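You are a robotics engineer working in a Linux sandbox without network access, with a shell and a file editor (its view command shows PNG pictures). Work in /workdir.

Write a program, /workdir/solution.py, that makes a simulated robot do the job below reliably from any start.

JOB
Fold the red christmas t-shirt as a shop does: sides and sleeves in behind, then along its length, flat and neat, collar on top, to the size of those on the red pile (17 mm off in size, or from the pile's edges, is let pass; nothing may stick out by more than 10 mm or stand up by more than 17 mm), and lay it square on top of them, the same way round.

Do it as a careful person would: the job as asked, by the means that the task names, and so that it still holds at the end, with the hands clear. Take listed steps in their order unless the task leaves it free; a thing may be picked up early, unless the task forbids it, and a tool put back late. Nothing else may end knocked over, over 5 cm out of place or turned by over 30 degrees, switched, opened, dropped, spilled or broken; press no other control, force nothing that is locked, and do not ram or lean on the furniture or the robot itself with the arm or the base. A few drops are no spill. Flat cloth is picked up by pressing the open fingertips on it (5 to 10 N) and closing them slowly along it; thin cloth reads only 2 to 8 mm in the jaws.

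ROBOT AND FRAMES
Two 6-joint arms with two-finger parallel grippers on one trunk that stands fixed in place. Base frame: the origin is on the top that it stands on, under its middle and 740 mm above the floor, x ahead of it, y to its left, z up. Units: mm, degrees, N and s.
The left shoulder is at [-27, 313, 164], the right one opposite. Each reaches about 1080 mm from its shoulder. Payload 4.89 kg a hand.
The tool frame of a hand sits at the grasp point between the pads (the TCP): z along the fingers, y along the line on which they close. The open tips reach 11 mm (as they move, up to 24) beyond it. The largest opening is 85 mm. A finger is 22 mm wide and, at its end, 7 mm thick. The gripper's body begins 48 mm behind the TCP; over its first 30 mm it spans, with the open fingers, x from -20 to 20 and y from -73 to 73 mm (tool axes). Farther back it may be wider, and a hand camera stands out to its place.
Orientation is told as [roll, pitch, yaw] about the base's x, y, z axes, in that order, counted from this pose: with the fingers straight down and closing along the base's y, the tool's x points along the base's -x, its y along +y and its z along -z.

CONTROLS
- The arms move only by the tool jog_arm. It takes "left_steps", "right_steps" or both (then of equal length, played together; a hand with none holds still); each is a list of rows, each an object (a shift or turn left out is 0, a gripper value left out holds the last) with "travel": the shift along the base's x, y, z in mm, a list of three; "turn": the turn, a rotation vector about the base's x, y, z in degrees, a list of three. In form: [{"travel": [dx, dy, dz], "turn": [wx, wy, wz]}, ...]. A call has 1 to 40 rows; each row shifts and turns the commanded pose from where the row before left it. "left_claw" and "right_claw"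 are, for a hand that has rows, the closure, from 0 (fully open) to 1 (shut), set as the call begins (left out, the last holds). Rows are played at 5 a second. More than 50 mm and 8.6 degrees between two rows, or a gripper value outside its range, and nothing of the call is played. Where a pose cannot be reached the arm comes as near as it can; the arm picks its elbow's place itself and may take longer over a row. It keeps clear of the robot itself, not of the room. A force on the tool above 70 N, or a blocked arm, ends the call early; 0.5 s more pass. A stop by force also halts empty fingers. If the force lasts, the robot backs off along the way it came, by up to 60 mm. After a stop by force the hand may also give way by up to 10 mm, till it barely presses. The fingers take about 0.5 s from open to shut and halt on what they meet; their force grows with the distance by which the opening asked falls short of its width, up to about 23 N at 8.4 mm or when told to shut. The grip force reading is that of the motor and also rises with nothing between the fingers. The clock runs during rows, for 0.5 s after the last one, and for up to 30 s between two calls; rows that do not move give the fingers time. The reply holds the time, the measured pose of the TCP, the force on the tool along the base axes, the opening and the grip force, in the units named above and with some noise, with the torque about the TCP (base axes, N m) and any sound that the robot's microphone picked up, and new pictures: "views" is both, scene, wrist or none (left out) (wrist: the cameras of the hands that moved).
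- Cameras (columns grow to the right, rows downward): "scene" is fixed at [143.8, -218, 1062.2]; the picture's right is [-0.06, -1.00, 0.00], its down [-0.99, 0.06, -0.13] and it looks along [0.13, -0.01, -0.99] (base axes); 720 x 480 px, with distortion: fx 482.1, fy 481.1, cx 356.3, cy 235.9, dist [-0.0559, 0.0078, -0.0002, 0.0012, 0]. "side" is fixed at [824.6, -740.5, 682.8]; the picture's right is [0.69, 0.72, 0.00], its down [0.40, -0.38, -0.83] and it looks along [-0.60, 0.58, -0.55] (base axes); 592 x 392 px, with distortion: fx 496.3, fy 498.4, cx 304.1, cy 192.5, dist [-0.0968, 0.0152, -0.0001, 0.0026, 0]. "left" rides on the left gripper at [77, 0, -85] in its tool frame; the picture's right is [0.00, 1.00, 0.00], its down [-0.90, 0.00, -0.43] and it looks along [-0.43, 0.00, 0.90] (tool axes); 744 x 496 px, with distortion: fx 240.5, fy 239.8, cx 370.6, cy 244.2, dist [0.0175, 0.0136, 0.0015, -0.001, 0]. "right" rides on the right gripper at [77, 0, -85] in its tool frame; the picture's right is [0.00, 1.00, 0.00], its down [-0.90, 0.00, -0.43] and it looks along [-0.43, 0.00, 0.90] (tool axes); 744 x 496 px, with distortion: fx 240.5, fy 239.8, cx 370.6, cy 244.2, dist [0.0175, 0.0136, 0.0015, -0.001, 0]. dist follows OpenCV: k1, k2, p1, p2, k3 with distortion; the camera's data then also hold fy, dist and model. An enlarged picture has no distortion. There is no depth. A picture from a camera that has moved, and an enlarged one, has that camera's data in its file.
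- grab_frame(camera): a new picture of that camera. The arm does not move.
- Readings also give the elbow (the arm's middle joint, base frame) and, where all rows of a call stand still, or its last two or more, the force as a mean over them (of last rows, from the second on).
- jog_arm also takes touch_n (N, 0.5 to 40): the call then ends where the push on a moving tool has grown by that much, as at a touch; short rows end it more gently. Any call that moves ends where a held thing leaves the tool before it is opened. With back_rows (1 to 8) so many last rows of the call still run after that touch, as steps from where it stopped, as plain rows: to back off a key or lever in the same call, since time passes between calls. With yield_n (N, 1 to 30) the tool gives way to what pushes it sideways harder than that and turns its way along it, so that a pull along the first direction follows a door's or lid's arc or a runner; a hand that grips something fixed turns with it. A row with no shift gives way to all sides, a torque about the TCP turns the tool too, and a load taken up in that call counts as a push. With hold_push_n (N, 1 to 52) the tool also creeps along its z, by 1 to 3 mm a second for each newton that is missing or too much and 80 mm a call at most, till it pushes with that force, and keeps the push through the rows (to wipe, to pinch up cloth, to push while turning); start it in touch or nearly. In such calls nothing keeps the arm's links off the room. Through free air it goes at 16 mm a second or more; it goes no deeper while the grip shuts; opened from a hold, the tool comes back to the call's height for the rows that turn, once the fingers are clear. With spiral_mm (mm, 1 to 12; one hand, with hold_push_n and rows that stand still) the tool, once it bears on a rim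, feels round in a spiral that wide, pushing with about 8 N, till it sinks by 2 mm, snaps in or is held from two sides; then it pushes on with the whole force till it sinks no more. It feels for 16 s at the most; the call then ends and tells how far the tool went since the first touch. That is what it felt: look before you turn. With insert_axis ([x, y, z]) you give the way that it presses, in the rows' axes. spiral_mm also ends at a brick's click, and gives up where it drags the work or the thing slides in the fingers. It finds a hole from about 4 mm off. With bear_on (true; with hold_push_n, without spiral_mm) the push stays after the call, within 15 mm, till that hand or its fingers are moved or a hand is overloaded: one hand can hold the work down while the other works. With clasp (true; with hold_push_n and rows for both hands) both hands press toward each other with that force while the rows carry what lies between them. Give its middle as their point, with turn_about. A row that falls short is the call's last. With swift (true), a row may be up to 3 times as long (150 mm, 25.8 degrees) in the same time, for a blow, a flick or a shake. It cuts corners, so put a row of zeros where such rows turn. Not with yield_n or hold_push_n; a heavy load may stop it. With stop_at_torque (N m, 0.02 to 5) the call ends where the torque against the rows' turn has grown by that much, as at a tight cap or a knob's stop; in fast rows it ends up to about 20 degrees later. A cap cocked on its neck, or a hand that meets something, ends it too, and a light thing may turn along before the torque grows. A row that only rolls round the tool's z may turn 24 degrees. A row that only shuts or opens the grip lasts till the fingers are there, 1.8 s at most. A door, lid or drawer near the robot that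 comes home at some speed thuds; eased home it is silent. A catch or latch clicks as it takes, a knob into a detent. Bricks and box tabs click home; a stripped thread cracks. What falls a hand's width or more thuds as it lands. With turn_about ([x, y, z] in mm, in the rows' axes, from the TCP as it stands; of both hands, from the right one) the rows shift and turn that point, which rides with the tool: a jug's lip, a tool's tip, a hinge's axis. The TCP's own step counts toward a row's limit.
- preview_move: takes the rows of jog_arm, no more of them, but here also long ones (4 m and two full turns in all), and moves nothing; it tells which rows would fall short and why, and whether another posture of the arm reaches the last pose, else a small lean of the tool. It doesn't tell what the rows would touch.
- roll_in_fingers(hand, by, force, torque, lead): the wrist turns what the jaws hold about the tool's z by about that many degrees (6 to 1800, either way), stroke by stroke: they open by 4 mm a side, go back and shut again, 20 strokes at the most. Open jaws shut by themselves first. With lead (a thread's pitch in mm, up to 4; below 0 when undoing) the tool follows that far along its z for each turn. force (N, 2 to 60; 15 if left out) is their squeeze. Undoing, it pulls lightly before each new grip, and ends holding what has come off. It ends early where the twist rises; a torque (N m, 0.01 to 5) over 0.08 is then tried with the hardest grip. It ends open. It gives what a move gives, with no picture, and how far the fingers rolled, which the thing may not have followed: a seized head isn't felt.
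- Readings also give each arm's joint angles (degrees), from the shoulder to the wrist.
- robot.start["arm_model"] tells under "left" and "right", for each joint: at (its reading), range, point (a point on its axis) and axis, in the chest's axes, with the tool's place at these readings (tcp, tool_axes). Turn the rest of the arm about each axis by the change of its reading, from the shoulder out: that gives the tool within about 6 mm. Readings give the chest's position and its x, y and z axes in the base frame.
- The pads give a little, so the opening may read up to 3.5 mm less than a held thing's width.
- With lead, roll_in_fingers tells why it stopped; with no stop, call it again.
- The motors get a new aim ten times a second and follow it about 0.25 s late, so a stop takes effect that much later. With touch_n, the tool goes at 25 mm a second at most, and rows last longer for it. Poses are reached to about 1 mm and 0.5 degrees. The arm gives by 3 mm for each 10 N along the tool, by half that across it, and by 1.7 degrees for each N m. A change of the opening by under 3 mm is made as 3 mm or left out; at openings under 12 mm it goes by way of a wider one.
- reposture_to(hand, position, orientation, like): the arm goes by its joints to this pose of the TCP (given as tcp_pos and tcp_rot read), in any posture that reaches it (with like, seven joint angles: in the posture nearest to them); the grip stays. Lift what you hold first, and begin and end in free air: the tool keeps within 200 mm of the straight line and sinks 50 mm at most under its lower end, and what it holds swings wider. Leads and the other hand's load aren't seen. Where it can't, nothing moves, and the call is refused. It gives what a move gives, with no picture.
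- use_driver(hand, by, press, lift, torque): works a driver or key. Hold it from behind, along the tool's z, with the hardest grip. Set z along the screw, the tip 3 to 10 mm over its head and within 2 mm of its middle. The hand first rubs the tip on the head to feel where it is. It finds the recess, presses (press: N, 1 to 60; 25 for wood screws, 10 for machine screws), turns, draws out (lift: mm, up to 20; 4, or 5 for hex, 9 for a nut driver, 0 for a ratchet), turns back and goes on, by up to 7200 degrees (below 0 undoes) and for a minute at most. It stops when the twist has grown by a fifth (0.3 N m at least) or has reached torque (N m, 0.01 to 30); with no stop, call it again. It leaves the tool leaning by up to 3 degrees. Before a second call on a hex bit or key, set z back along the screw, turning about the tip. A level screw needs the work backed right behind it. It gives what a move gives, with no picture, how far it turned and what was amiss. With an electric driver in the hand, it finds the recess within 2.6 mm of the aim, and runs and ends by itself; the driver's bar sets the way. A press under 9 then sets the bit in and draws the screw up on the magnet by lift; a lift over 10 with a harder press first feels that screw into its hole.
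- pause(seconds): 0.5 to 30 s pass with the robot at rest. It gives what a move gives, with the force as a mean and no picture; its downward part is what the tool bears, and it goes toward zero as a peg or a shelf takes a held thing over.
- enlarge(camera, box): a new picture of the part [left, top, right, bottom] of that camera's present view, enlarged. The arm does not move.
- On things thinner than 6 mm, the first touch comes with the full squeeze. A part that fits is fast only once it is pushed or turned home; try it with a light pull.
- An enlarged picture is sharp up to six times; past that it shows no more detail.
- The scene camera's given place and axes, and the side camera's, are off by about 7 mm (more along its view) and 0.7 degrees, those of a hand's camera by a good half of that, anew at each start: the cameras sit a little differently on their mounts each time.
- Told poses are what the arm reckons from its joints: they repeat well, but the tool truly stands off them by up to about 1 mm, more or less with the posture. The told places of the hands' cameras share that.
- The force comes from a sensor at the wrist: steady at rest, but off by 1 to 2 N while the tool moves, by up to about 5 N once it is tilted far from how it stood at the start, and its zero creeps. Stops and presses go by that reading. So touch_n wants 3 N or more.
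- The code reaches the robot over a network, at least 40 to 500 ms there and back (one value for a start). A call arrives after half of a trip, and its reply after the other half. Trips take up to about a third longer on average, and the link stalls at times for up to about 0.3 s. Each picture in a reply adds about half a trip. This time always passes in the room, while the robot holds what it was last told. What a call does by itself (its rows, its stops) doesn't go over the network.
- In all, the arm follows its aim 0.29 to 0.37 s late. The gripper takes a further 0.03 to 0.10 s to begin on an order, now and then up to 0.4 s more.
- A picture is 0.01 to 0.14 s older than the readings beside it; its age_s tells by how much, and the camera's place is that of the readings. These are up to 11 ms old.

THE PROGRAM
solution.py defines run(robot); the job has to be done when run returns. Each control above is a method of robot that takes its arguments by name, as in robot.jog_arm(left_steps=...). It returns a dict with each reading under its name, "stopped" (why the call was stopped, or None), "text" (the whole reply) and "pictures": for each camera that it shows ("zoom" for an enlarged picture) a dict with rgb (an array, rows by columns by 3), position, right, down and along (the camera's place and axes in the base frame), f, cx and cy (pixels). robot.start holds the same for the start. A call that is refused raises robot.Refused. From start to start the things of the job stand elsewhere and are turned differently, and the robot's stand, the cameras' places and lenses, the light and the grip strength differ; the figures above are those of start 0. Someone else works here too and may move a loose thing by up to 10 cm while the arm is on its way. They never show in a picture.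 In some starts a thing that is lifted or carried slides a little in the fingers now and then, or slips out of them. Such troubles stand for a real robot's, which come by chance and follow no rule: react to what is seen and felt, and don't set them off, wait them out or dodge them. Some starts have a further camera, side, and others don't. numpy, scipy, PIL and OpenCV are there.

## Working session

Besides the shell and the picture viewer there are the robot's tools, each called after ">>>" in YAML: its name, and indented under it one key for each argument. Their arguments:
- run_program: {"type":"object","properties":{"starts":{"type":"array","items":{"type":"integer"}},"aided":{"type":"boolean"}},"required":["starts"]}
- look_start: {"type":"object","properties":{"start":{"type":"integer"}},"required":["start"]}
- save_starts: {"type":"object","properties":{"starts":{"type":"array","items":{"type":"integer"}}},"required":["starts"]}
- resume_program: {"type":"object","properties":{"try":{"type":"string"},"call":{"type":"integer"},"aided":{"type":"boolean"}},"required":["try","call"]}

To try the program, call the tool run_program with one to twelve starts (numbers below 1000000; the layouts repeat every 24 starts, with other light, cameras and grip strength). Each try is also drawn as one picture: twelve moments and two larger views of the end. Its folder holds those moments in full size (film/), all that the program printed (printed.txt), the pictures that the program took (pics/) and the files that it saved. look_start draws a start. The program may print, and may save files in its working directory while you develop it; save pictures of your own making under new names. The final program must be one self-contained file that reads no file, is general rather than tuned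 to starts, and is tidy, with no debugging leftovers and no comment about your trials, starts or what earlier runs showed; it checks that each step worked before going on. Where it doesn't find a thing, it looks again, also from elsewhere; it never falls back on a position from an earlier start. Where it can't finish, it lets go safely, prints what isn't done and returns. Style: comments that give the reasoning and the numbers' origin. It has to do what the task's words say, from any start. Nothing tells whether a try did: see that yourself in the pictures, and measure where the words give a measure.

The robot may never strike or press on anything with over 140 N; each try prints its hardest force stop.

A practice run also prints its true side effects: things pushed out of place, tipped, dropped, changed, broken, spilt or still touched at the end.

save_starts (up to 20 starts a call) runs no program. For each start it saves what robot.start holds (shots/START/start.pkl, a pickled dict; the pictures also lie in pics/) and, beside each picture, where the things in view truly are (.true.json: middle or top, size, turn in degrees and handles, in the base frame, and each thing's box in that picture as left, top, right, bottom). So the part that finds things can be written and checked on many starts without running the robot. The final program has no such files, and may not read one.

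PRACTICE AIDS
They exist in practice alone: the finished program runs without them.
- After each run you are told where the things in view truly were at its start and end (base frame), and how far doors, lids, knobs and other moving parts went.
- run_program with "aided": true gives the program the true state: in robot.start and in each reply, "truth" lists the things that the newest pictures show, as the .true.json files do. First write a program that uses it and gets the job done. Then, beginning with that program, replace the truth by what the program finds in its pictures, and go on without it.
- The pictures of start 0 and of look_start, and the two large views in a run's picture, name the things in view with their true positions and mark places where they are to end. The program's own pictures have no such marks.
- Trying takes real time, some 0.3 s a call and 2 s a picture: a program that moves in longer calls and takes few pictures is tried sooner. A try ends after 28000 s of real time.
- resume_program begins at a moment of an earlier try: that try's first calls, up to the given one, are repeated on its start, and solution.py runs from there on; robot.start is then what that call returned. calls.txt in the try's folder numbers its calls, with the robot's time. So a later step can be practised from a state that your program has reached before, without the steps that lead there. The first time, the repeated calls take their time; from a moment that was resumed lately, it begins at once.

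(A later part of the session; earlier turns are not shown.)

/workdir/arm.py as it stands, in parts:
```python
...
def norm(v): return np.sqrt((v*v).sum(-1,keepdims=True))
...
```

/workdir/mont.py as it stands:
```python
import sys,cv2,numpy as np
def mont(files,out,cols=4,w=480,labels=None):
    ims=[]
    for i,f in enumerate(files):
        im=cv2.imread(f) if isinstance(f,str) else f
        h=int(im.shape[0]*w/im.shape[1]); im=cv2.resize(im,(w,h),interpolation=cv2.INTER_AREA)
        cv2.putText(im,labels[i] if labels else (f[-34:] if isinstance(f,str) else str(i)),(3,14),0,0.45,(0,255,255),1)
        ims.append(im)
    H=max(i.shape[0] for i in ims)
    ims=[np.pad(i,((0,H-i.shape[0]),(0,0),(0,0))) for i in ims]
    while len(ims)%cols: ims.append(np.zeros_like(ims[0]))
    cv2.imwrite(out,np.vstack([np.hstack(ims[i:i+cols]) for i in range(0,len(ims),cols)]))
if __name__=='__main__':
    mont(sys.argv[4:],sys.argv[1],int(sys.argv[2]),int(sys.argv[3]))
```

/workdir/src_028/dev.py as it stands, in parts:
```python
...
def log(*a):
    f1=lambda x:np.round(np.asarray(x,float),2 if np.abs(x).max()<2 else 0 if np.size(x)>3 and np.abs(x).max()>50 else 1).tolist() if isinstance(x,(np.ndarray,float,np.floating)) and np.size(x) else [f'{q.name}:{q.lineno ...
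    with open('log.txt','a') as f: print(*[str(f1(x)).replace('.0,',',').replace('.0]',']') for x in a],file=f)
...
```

```bash
cd /workdir && cat t25.py t26.py t2.py
```

```text
import sys,re,ast,numpy as np,pickle,os
src=open('solution.py').read(); os.chdir('/tmp/f_start0'); exec(src[:src.index('class Table')]); os.chdir('/workdir')
run=sys.argv[1]
for k in sys.argv[2:]:
    L=open(f'runs/{run}_start{k}/log.txt').read().split('\n'); T=pickle.load(open(f'runs/{run}_start{k}/table.pkl','rb'))
    pf=Frame(T['pile'][0].mean(0),T['pile'][1]); print('==',k); last=''
    for l in L:
        if l.startswith('    T'): last=l
        if l.startswith('inspect'):
            t=re.findall(r'\[(-?[0-9.]+), (-?[0-9.]+), (-?[0-9.]+)\]',last)
            print(' '.join(str(np.r_[pf.local(np.array(q[:2],float)),float(q[2])].round().astype(int).tolist()) for q in t).replace(', ',','),'|',re.findall(r'\[\[.*\]\]',l)[:1],end=' ')
        if l.startswith('TRUTH'): print(re.findall(r'\[\[.*\]\]',l)[0].replace(', ',','))
import sys,re,ast,numpy as np
run=sys.argv[1]
for k in sys.argv[2:]:
    L=open(f'runs/{run}_start{k}/log.txt').read().split('\n'); print('==',k)
    I=[i for i,l in enumerate(L) if l.startswith('drag ')]
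    for i in I:
        a=ast.literal_eval(re.findall(r'\[[^]]*\]$',[l for l in L[:i] if l.startswith('inspect')][-1])[0]); j=[n for n in range(i,len(L)) if L[n].startswith('inspect')][0]
        b=ast.literal_eval(re.findall(r'\[[^]]*\]$',L[j])[0]); s=''
        for l in L[i:j]:
            if re.match(r'   (drag/press|square_up/drag)',l):
                m=re.findall(r'\| (\[[^]]*\]) F(\[[^]]*\])',l); m=min(((ast.literal_eval(p),f) for p,f in m),key=lambda x:x[0][2]); s+=f'z{m[0][2]}{m[1]} '; lean=m[0][4:]
        print(L[i].split('] ')[1].replace(', ',','),'->',np.round(np.subtract(b,a)).astype(int),lean,s)
"""dry run: kinematic robot, painted scene, scripted cloth"""
import sys,os,json,numpy as np
from fake import Fake
k=int(sys.argv[1]); os.makedirs(f'/tmp/f_start{k}',exist_ok=True); src=open('solution.py').read(); os.chdir(f'/tmp/f_start{k}'); open('log.txt','w'); os.system('rm -f s*.png')
exec(src); P['attempts']=1; P['pleast']=P['hleast']=1; exec(open('/workdir/dbg.py').read())
for a in sys.argv[2:]: P[a.split('=')[0]]=float(a.split('=')[1])
PILES={3:(154,201,117),10:(119,-204,-63),12:(277,292,75),15:(131,-200,-81),17:(106,-210,-87),22:(126,-223,-105),0:(128,219,116),1:(194,184,114),2:(264,175,86),4:(217,195,62),5:(209,-223,-64),6:(308,364,91),7:(218,152,65),8:(145,-207,-95),9:(134,-227,-90),11:(197,-207,-83),13:(176,-175,-72),14:(251,-272,-74),16:(267,-276,-99),18:(81,-209,-75),19:(297,217,88),20:(264,-224,-70),21:(282,212,102),23:(264,-119,-109)}
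try: PILES.update({int(a):b for a,b in json.load(open('/workdir/piles.json')).items()})
except Exception: pass
FA=LAY in (0,1,2,3,4,6,7,12,19,21); END={3:454,12:453,22:658,4:408,13:553,9:606,10:606,15:602,17:605,18:606}.get(LAY,450 if FA else 657)
px,py,pa=PILES[LAY]; PF=Frame((px,py),heading(pa+90.))
R=Fake(LAY); R.start['pictures'].pop('side',None); t=json.load(open(f'/workdir/shots/{LAY}/pics/000_scene.true.json'))['things']; t=[q for q in t if 'christmas' in q['name']]
c=np.array(t[0]['centre'][:2]) if t else np.array([230,-130*np.sign(py)]); CL=[c+heading(np.arange(0,360,30.)+LAY*40)*np.array([130,80,90,95,85,80,120,80,90,95,85,80])[:,None]]
def grab(camera):
    if camera=='scene': return dict(R.st,pictures={'scene':R.start['pictures']['scene']})
    p=dict(R.start['pictures'][camera]); T=Rotation.from_euler('xyz',R.st[camera+'_tcp_rot'],degrees=True).as_matrix()*[-1,1,-1]
    p.update(position=np.array(R.st[camera+'_tcp_pos'])+T@[77,0,-85],right=T@[0,1,0],down=T@unit([-.9,0,-.43]),along=T@unit([-.43,0,.9]))
    im=np.full((496,744,3),200,np.uint8); v=View(p)
    def poly(q,z,col):
        q=resampled(np.array(q,float)); cv2.fillPoly(im,[np.int32(np.stack(v.pixels(q,z),-1)*8)],col,cv2.LINE_AA,3)
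    poly([(END,-500),(END+400,-500),(END+400,500),(END,500)],0,(150,160,190) if FA else (240,240,240))
    for q in CL: poly(q,3,(160,40,50))
    poly(PF(*(FOLDED/2*[[-1,-1],[1,-1],[1,1],[-1,1]]).T),42,(160,40,50)); ring=heading(np.arange(0,360,10.))
    poly(PF(0,-55)+67*ring,42,(220,215,200)); poly(PF(0,-55)+25*ring,42,(40,130,70)); p['rgb']=im
    return dict(R.st,pictures={camera:p})
R.grab_frame=grab
def hook(cls,name,before=None,after=None):
    f=getattr(cls,name)
    def g(s,*a,**k):
        if before: before(s,*a)
        r=f(s,*a,**k)
        if after: after(s,r,*a)
        return r
    setattr(cls,name,g)
def tail(s,choice,*a):
    if not s.holding and len(choice.hands)==1:
        sg=-np.sign(py); b=(sg*PF(*(FOLDED/2*[[-1,-1],[1,-1],[1,1],[-1,1]]).T)[:,1]).max(); x=min(380,END-(100 if FA else 188))
        CL[:]=[np.array([(x,sg*(b+165)),(x+40,sg*(b+230)),(x+40,sg*(b+380)),(x-40,sg*(b+380)),(x-40,sg*(b+230))])]
hook(Arms,'pinch',tail)
def laid(s,r,*a):
    f=Frame((min(END-35,s.table.wall-110,460),r[1]),(-1,0)); CL[:]=[f(*np.array([(160,0),(162,240),(215,290),(-215,290),(-162,240),(-160,0)],float).T)]
hook(Spreader,'lay_towards_robot',after=laid)
S={}
def flat(s,r,*a):
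    CL[:]=[s.layout(*PATTERN.T)]; S['lo'],S['hi']=-999,999
hook(Spreader,'lay_by_hem',after=flat)
def paint(f): CL[:]=[f(np.clip(PATTERN[:,0],S['lo'],S['hi']),PATTERN[:,1])]
def folded(s,r,side,line,*a): S['hi' if side>0 else 'lo']=side*np.mean(line); paint(s.frame)
hook(Folder,'fold_side',after=folded); hook(Folder,'look_again',before=lambda s,f:paint(s.frame))
def packet(s,r,*a): CL[:]=[r(np.clip(PATTERN[:,0],-93,93),np.maximum(PATTERN[:,1]-208,0))]
def remeasure(s): packet(s,s.frame)
hook(Stacker,'measure',before=remeasure)
hook(Folder,'fold_length',after=lambda s,r,*a:packet(s,r[0])); hook(Stacker,'carry',after=lambda *a:CL.clear())

_os=Spreader.other_sleeve; _hem=Sight.hem; N=[0]
def os_(s,sight):
    if not s.arms.holding: return None
    N[0]=1; k=s.arms.holding[0]; return sight.farthest(unit([1,.3*(2*k-1)]),sight.middle,400)
def hem_(s,f): return _hem(s,f) if N[0]==2 else None
Spreader.other_sleeve=os_; Sight.hem=hem_
def sl(*a): N[0]=2
hook(Spreader,'lay_by_sleeves',after=sl)
TR=[(15,-105),(15,-58),(-15,-52),(0,-52)]
def insp(s,r,t):
    s.tree=np.array(TR.pop(0) if TR else (0,-52),float); s.off=s.tree-(0,-52)
hook(Inspection,'__init__',after=insp); Inspection.good=lambda s:True
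run(R); L=[l.strip() for l in open('log.txt') if not l.startswith(' ')]
print(k,'t',R.st['time_s'],L[-1].split()[-1],'cost',[round(float(l.split()[1])) for l in L if l.startswith('choice')],*[l[:110] if l.startswith('TROUBLE') else ' '.join(l.split()[:5 if l[1]=='l' else 3 if l[1]=='i' else 4]) for l in L if l.startswith(('TROUBLE',))]); print('   ',*[l for l in L if l.startswith(('carry','aside'))],sep=' | ')
if any(l.startswith('EXC') for l in L): print(open('log.txt').read()[-900:])
```

```bash
cd /workdir && grep -h -B2 "TROUBLE a move" runs/029_start82/log.txt | cut -c1-420; grep -h "stopped in" runs/02[5-9]_start*/log.txt | grep -v -i "touch" | sed -E 's/[0-9]+//g' | cut -c1-200 | sort | uniq -c | sort -rn | head; grep -n -i "force" runs/029_start82/printed.txt runs/029_start82/calls.txt | head -5 | cut -c1-300
```

```text
    ! ['stopped in row 2 (left hand): the held thing left the tool; the commanded pose is now the measured one']
    T [[455, 213, 16], [398, 217, 20], [409, 192, 13], [460, 175, 9]] [411, 249, 2] 0.27 37.0
TROUBLE a move ended early: stopped in row 2 (left hand): the held thing left the tool; the commanded pose is now the measured one ['drag:1469', 'shift:384', 'move:380', 'play:368']
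      5     ! ['stopped in row  (right hand): the force on the tool passed its limit at  N (the readings are from after the stop); the commanded pose is now the measured one']
      4     ! ['stopped in row  (left hand): the held thing left the tool; the commanded pose is now the measured one']
      2     ! ['stopped in row  (right hand): the held thing left the tool; the commanded pose is now the measured one']
      2     ! ['stopped in row  (left hand): the force on the tool passed its limit at  N (the readings are from after the stop); the commanded pose is now the measured one']
      1 TROUBLE a move ended early: stopped in row  (right hand): the held thing left the tool; the commanded pose is now the measured one ['job:', '__init__:', 'look:', 'play:']
      1 TROUBLE a move ended early: stopped in row  (right hand): the held thing left the tool; the commanded pose is now the measured one ['fold_side:', 'follow:', 'move:', 'play:']
      1 TROUBLE a move ended early: stopped in row  (right hand): the force on the tool passed its limit at  N (the readings are from after the stop); the commanded pose is now the measured one
      1 TROUBLE a move ended early: stopped in row  (left hand): the held thing left the tool; the commanded pose is now the measured one ['drag:', 'shift:', 'move:', 'play:']
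      1 TROUBLE a move ended early: stopped in row  (left hand): the force on the tool passed its limit at  N (the readings are from after the stop); the commanded pose is now the measured one ['slide:', 'dra
```

```bash
cd /workdir && python3 sheet.py 029 v/m.png 330 4 _final 72 73 74 77 80 83 86 91 2>&1 | tail -2; cat sheet.py
```

```text
"""python3 sheet.py run out width cols start[:a-b]... -> one row of snaps per start"""
import sys,glob,cv2,numpy as np
from mont import mont
run,out,w,cols=sys.argv[1],sys.argv[2],int(sys.argv[3]),int(sys.argv[4]); pat=sys.argv[5].split(','); ims=[];L=[]
for k in sys.argv[6:]:
    fs=[f for f in sorted(glob.glob(f'runs/{run}_start{k}/s[0-9]*.png')) if any(p in f.split('/')[-1] for p in pat)]
    for f in fs:
        im=cv2.imread(f); h=max(im.shape[:2]); ims.append(np.pad(im,((0,h-im.shape[0]),(0,h-im.shape[1]),(0,0)))); L.append(f"{k} {f.split('/')[-1][1:-4]}")
mont(ims,out,cols,w,L)
```

```bash
cd /workdir && grep -B6 -A2 "passed its limit" runs/029_start82/log.txt | grep -v "^    T" | cut -c1-260; echo; grep -B4 "the held thing left" runs/029_start82/log.txt | grep -v "^    T" | cut -c1-260 | head -8; python3 - <<'E'
import glob,cv2,numpy as np
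from mont import mont
ims=[];L=[]
for k in (72,73,74,77,80,83,86,91):
    f=sorted(glob.glob(f'runs/029_start{k}/s*_final.png')); ims+= [cv2.imread(f[0]),cv2.imread(f[-1])]; L+=[f'{k} first',f'{k} last']
mont(ims,'v/m.png',4,380,L)
E
```

```text
   drag/press 210.9 | [313,296,0,-7,2,0] F[-1,0,3] 22.5/0 | [280,23,0,173,1,0] F[-1,-1,6] 21.6/0
   drag/press 212.0 | [313,296,-2,-7,2,0] F[1,-1,3] 22.8/1 | [280,23,0,173,1,0] F[-1,-1,7] 21.6/0
   drag/press 214.0 | [313,296,-3,-7,2,0] F[0,0,2] 21.9/0 | [280,23,0,173,1,0] F[0,0,2] 21.6/0
    ! ['stopped in row 1 (left hand): the force on the tool passed its limit at 70 N (the readings are from after the stop); the commanded pose is now the measured one']
   drag/press 215.1 | [314,296,0,-7,2,0] F[-1,-1,7] 21.9/0 | [281,24,2,173,1,0] F[0,1,1] 21.6/0

   slide/drag 337.0 | [377,200,10,-168,3,1] F[2,0,5] 21.6/1 | [371,70,7,12,-3,-1] F[3,1,5] 21.6/0
   slide/drag 338.4 | [377,200,60,-168,3,1] F[0,0,0] 21.6/0 | [371,70,57,12,-3,-1] F[0,0,-1] 21.6/0
    ! ['stopped in row 2 (left hand): the held thing left the tool; the commanded pose is now the measured one']
TROUBLE a move ended early: stopped in row 2 (left hand): the held thing left the tool; the commanded pose is now the measured one ['drag:1469', 'shift:384', 'move:380', 'play:368']
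```

View /workdir/v/m.png

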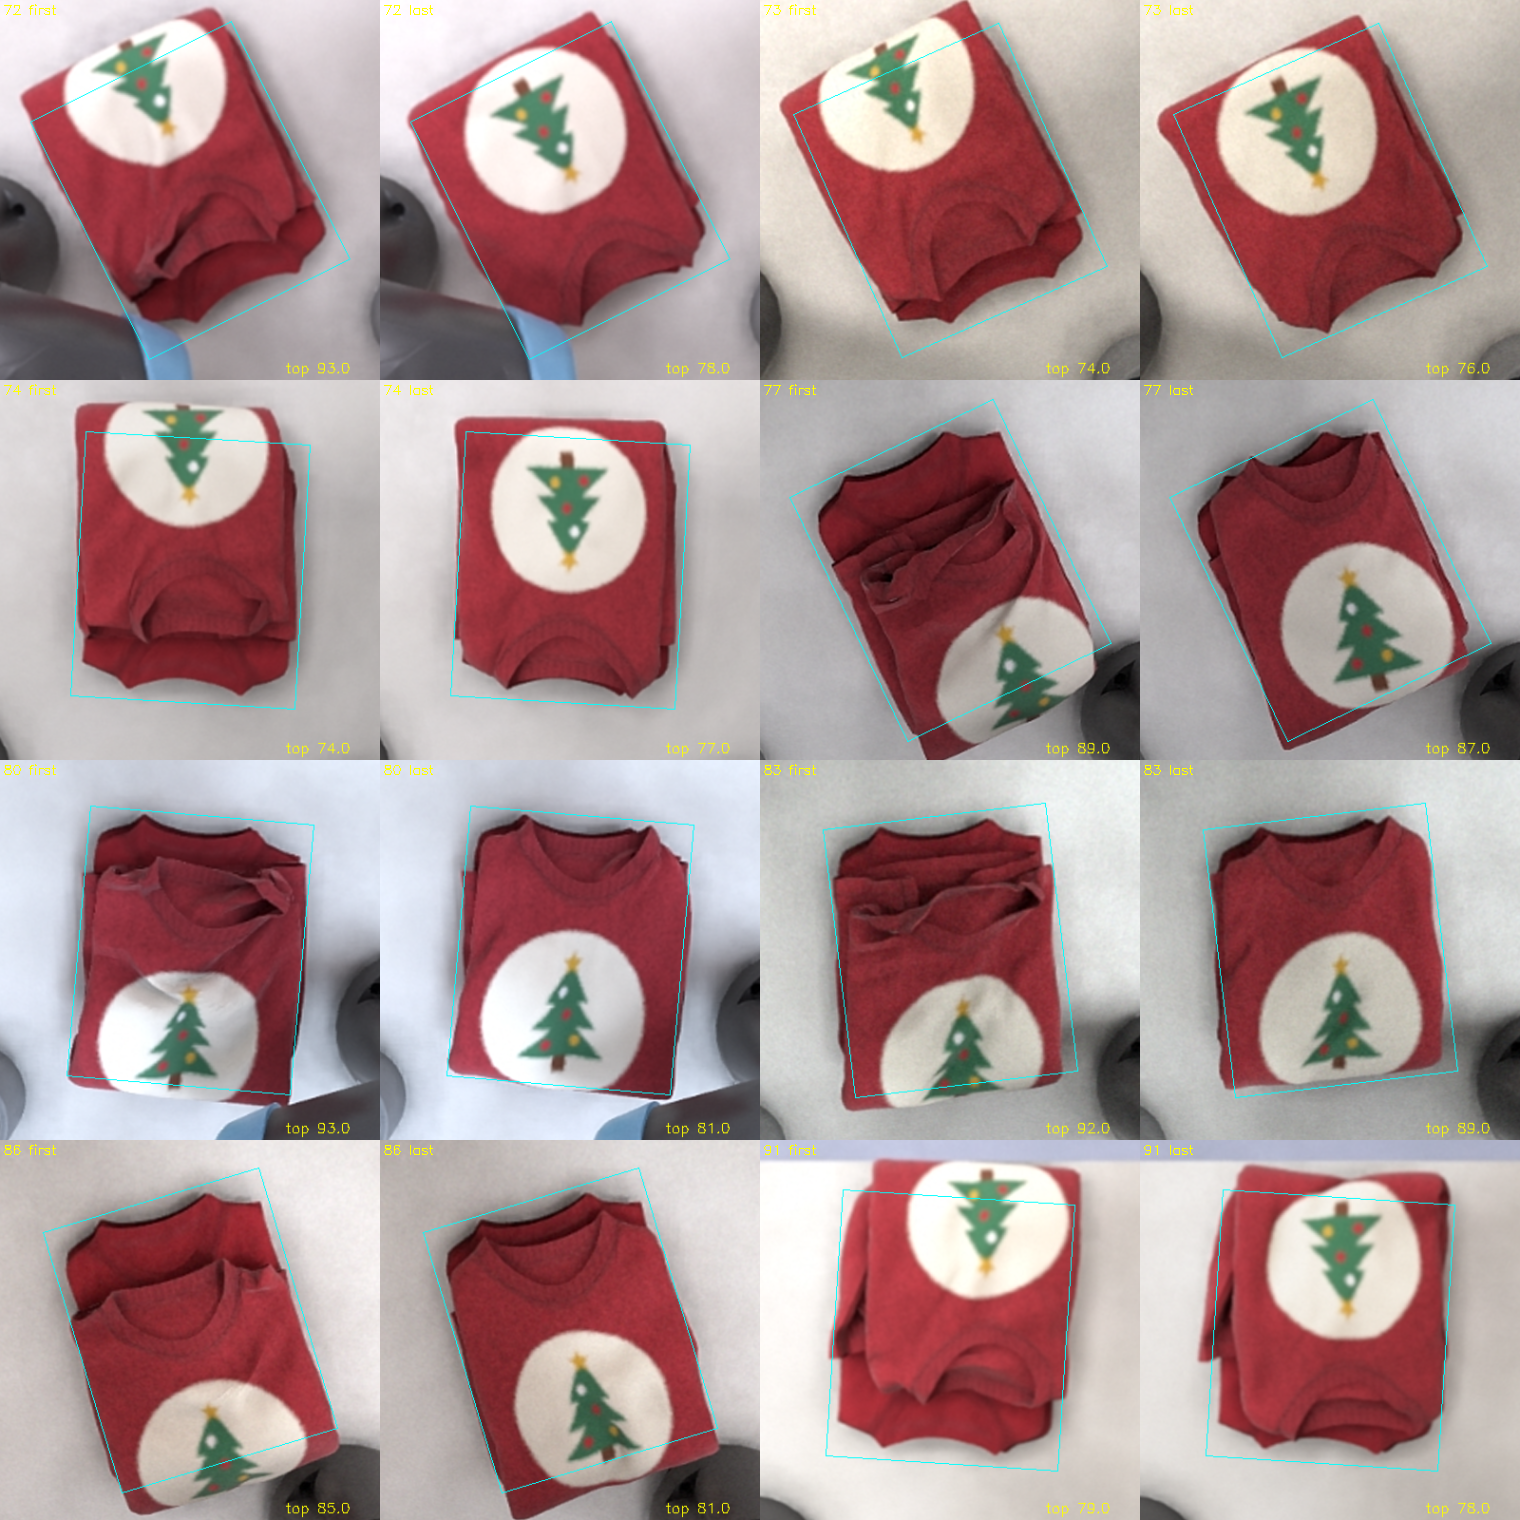

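```bash
cd /workdir && python3 - <<'E'
import glob,re,ast,numpy as np
n=0
for f in sorted(glob.glob('runs/0*_start*/log.txt')):
    P=[np.array(ast.literal_eval(re.findall(r'\[[^]]*\]',l)[0])) for l in open(f) if l.startswith('pile [')]
    if len(P)>1:
        n+=1; d=np.linalg.norm(np.array(P)-P[0],axis=1).max()
        if d>5: print(f,d.round(),P)
print(n)
E
grep -l -i "someone\|was moved\|nudge" runs/02[0-9]_start*/*.txt runs/02[0-9]_start*/*.json 2>/dev/null | head; ls runs/029_start72 | head -20; cat runs/029_start75/log.txt | grep -E "^(spread|ready|TROUBLE|hem|snap)" | cut -c1-130 | head -60
```

```text
runs/013_start20/log.txt 7.0 [array([ 266.5, -220.7]), array([ 263.3, -227.3])]
runs/029_start91/log.txt 12.0 [array([298.1, 215.7]), array([297.7, 227.9])]
62
runs/027_start24/log.txt
runs/027_start25/log.txt
runs/027_start26/log.txt
runs/027_start29/log.txt
runs/027_start31/log.txt
runs/027_start32/log.txt
runs/027_start37/log.txt
runs/027_start38/log.txt
runs/027_start40/log.txt
runs/027_start43/log.txt
calls.txt
film
film.png
log.txt
pics
printed.txt
s01_pile.png
s02_shirt.png
s03_tail.png
s04_shirt.png
s05_shirt.png
s06_shirt.png
s07_half.png
s08_half.png
s09_half.png
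s10_strip.png
s11_zstrip.png
s12_arc.png
s13_pile.png
s14_packet.png
snap 1 pile top 73.0
snap 2 shirt top 73.0
ready? 0.19 0.28 [529.1, -69] 160.3 False
spread 0.19 False False False []
snap 3 tail top 275.0
snap 4 shirt top 53.0
ready? 0.14 0.27 [-37.2, -0.6] -40.3 False
spread 0.27 False False True [1]
snap 5 shirt top 52.0
ready? 0.45 0.27 [338.2, -170.2] 171.8 False
spread 0.27 False False False []
snap 6 tail top 271.0
snap 7 shirt top 44.0
ready? 0.13 0.23 [-58.2, -301.1] 39.8 False
spread 0.23 False True True [0]
hem 77.2 -102.8 -10 [1, 0] [272, 39.3] [0.1, -0.99]
snap 8 shirt top 41.0
ready? 0.68 0.59 [162.5, -158] 5.7 False
spread 0.35 True True False []
hem -89.7 -89.7 -1000 [0, 1] [272, 39.3] [0.1, -0.99]
snap 9 shirt top 22.0
ready? 0.93 0.81 [104.5, -161] -0.86 True
spread 0.55 True True False []
hem -83.1 -83.1 1000 [0, 1] [272, 39.3] [0.1, -0.99]
snap 10 shirt top 24.0
ready? 0.81 0.71 [279.7, 31.7] -83.1 True
spread 0.54 True True False []
snap 11 tail top 277.0
snap 12 shirt top 49.0
ready? 0.07 0.13 [-116.4, -132.7] -13.1 False
spread 0.13 False False True [0]
```

```bash
cd /workdir && grep -E "^(pile|TRUTH|calib)" runs/029_start91/log.txt | cut -c1-260; grep -E "^(pile|TRUTH)" runs/013_start20/log.txt | cut -c1-200; grep -h "^TRUTH" runs/029_start*/log.txt | sed 's/.*pile err//' | uniq | head -20; python3 sheet.py 029 v/m.png 400 4 pile,packet,strip 91; cat runs/029_start91/printed.txt | tail -5 | cut -c1-400
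```

```text
calib 8 [353, 215, 35, -3, -3, 1, 0, -0, 0, -1, -1, -2, -0, 0, -0] [-0.16, -0.11, -0.23, -0.05, -0.13, 0.18, 0.53, -0.17, -0.11, 0.05, 0.15, -0.26, -0.19, -0.19, 0.13, 0.59]
pile [298.1, 215.7] 88.5 [180, 216.1] 34.7 [352.5, 215.1] [0.8, -54.4]
pile [297.7, 227.9] 86.2 [187.9, 215.9] 34.7 [352.5, 229.5] [5.3, -54.5]
TRUTH corners [[69, -145], [92, 26], [-101, 45], [-107, -143]] thick 37.0 neck [-32.5, 48.9] pile err [-5.2, -0.1] 0.22
TRUTH corners [[69, -143], [96, 26], [-105, 54], [-105, -141]] thick 30.0 neck [-31.5, 64] pile err [-5.2, -0.1] 0.22
TRUTH corners [[67, -144], [99, 26], [-105, 66], [-106, -131]] thick 34.0 neck [-29.4, 76.1] pile err [-5.2, -0.1] 0.22
TRUTH corners [[71, -138], [101, 27], [-105, 59], [-97, -135]] thick 33.0 neck [-29.9, 74.5] pile err [-6.2, -0.1] -0.78
TRUTH corners [[71, -140], [102, 27], [-105, 69], [-102, -129]] thick 35.0 neck [-29.2, 78.6] pile err [-6.2, -0.1] -0.78
TRUTH corners [[74, -139], [104, 28], [-99, 71], [-96, -132]] thick 36.0 neck [-29.2, 78.6] pile err [-6.2, -0.1] -0.78
pile [266.5, -220.7] -69.7 [178.9, 217.4] 40.0 [210.1, -241.6] [0.1, -60.1]
pile [263.3, -227.3] -68.3 [178, 218.6] 40.0 [206.2, -249.2] [-0.9, -61.1]
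 [-1.3, -3.6] 0.56
 [-2.1, -1.4] 0.06
 [-1.1, -2] 0.69
 [-0.99, 1.91] -0.2
 [-1.42, 1.01] -0.2
 [-0.6, 4.2] -0.02
 [-0.5, 3] -0.23
 [-0.5, 2.5] 0.7
 [-0.76, 1.53] 0.7
 [-5.2, -0.1] 0.22
 [-6.2, -0.1] -0.78
Trying again: the fingers did not catch the cloth
The shirt does not lie square on the pile; folding it anew.
```

View /workdir/v/m.png

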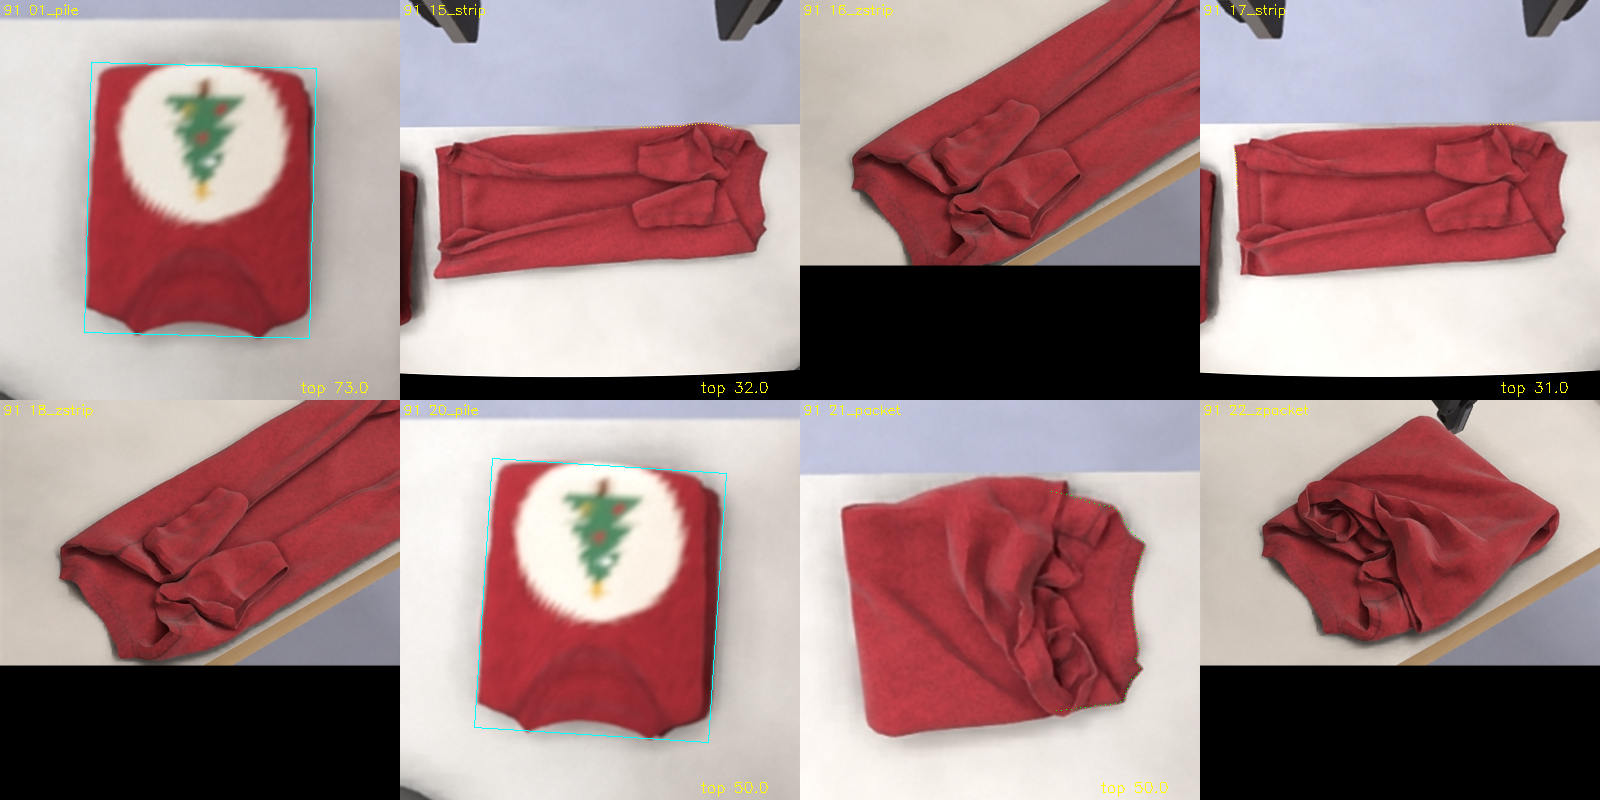

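```bash
cd /workdir && grep -B3 "TROUBLE the fingers did not" runs/029_start91/log.txt | cut -c1-200; python3 - <<'E'
import glob,re,ast,numpy as np
R=[]
for f in sorted(glob.glob('runs/02[3-9]_start*/log.txt')):
    L=open(f).read().split('\n')
    T=[l for l in L if l.startswith('TRUTH') and 'pile err' in l]; P=[l for l in L if l.startswith('pile [')]
    if not T: continue
    e=T[0].split('pile err')[1]; err=ast.literal_eval(re.findall(r'\[[^]]*\]',e)[0]); ang=float(e.split(']')[1])
    v=[ast.literal_eval(x) for x in re.findall(r'\[[^]]*\]',P[-1])]; top=float(P[-1].split('] ')[2].split()[0])
    R.append([*err,ang,*v[1],top,*v[3],*(np.add(err,v[3]))])
R=np.array(R); np.set_printoptions(precision=1,suppress=True,linewidth=150)
print(len(R),'err u,w, ang, size, top, tree local, tree true-local'); print(R.mean(0)); print(R.std(0)); print(R.min(0)); print(R.max(0))
E
```

```text
    T [[308, 88, 21], [420, 63, 7], [427, -238, 23], [328, -252, 13]] [355, -324, 2] 0.5 32.0
   pinch/release 368.1 | [401,113,55,4,7,1] F[-1,1,0] 34.0/0 | [265,114,50,4,-8,-1] F[0,0,0] 33.5/0
    T [[311, 92, 21], [420, 77, 18], [427, -238, 23], [328, -252, 13]] [355, -324, 2] 0.51 31.0
TROUBLE the fingers did not catch the cloth ['fold_length:1685', 'pinch:503']
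37 err u,w, ang, size, top, tree local, tree true-local
[ -1.3   0.4   0.1 181.3 218.8  35.    0.9 -57.8  -0.4 -57.5]
[1.2 2.6 0.6 1.5 2.6 3.3 1.  2.4 0.9 2.1]
[ -5.2  -8.7  -2.2 178.3 214.9  26.5  -0.3 -61.6  -2.2 -66.9]
[  0.5   4.2   1.  187.9 222.8  41.6   5.3 -53.8   1.5 -54.6]
```

```bash
cd /workdir && for k in $(ls runs | grep ^029); do echo $k $(grep ^real runs/$k/log.txt) $(tail -1 runs/$k/calls.txt | cut -c1-40) $(stat -c %y runs/$k/log.txt | cut -c12-19); done; cat ed.py; python3 - <<'E'
import glob,cv2,numpy as np
from mont import mont
ims=[];L=[]
for k in (75,79,88):
    for f in sorted(glob.glob(f'runs/029_start{k}/s*_shirt.png'))[:8]: ims.append(cv2.imread(f)); L.append(f'{k} {f[-12:-10]}')
mont(ims,'v/m.png',6,260,L)
E
```

```text
029_start72 real 3106.4 40.6 305 555.6 s grab_frame 19:29:52
029_start73 real 3152.1 36.9 323 548.7 s grab_frame 19:30:36
029_start74 real 3103.0 37.7 349 518.0 s grab_frame 19:29:53
029_start75 real 2315.6 18.4 193 319.1 s jog_arm 19:16:07
029_start77 real 2973.6 33.9 351 491.7 s grab_frame 19:27:33
029_start79 real 2401.6 16.2 200 327.3 s jog_arm 19:18:11
029_start80 real 2609.5 40.2 289 397.6 s enlarge 19:20:55
029_start82 real 2172.9 23.8 197 338.4 s jog_arm 19:13:44
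029_start83 real 2776.5 34.6 304 446.0 s enlarge 19:23:46
029_start86 real 2928.3 31.9 307 470.0 s grab_frame 19:26:12
029_start88 real 2068.6 13.1 168 322.0 s jog_arm 19:12:30
029_start91 real 3413.3 40.8 380 577.0 s grab_frame 19:34:17
def sub(f,a,b,n=1):
    f='src/'+f if not f.endswith('t2.py') else f
    s=open(f).read(); assert s.count(a)>=1,(f,a); open(f,'w').write(s.replace(a,b) if n==0 else s.replace(a,b,n))
def cut(f,a,b,new):
    f='src/'+f; s=open(f).read(); i=s.index(a); j=s.index(b,i) if b else len(s); open(f,'w').write(s[:i]+new+s[j:])
```

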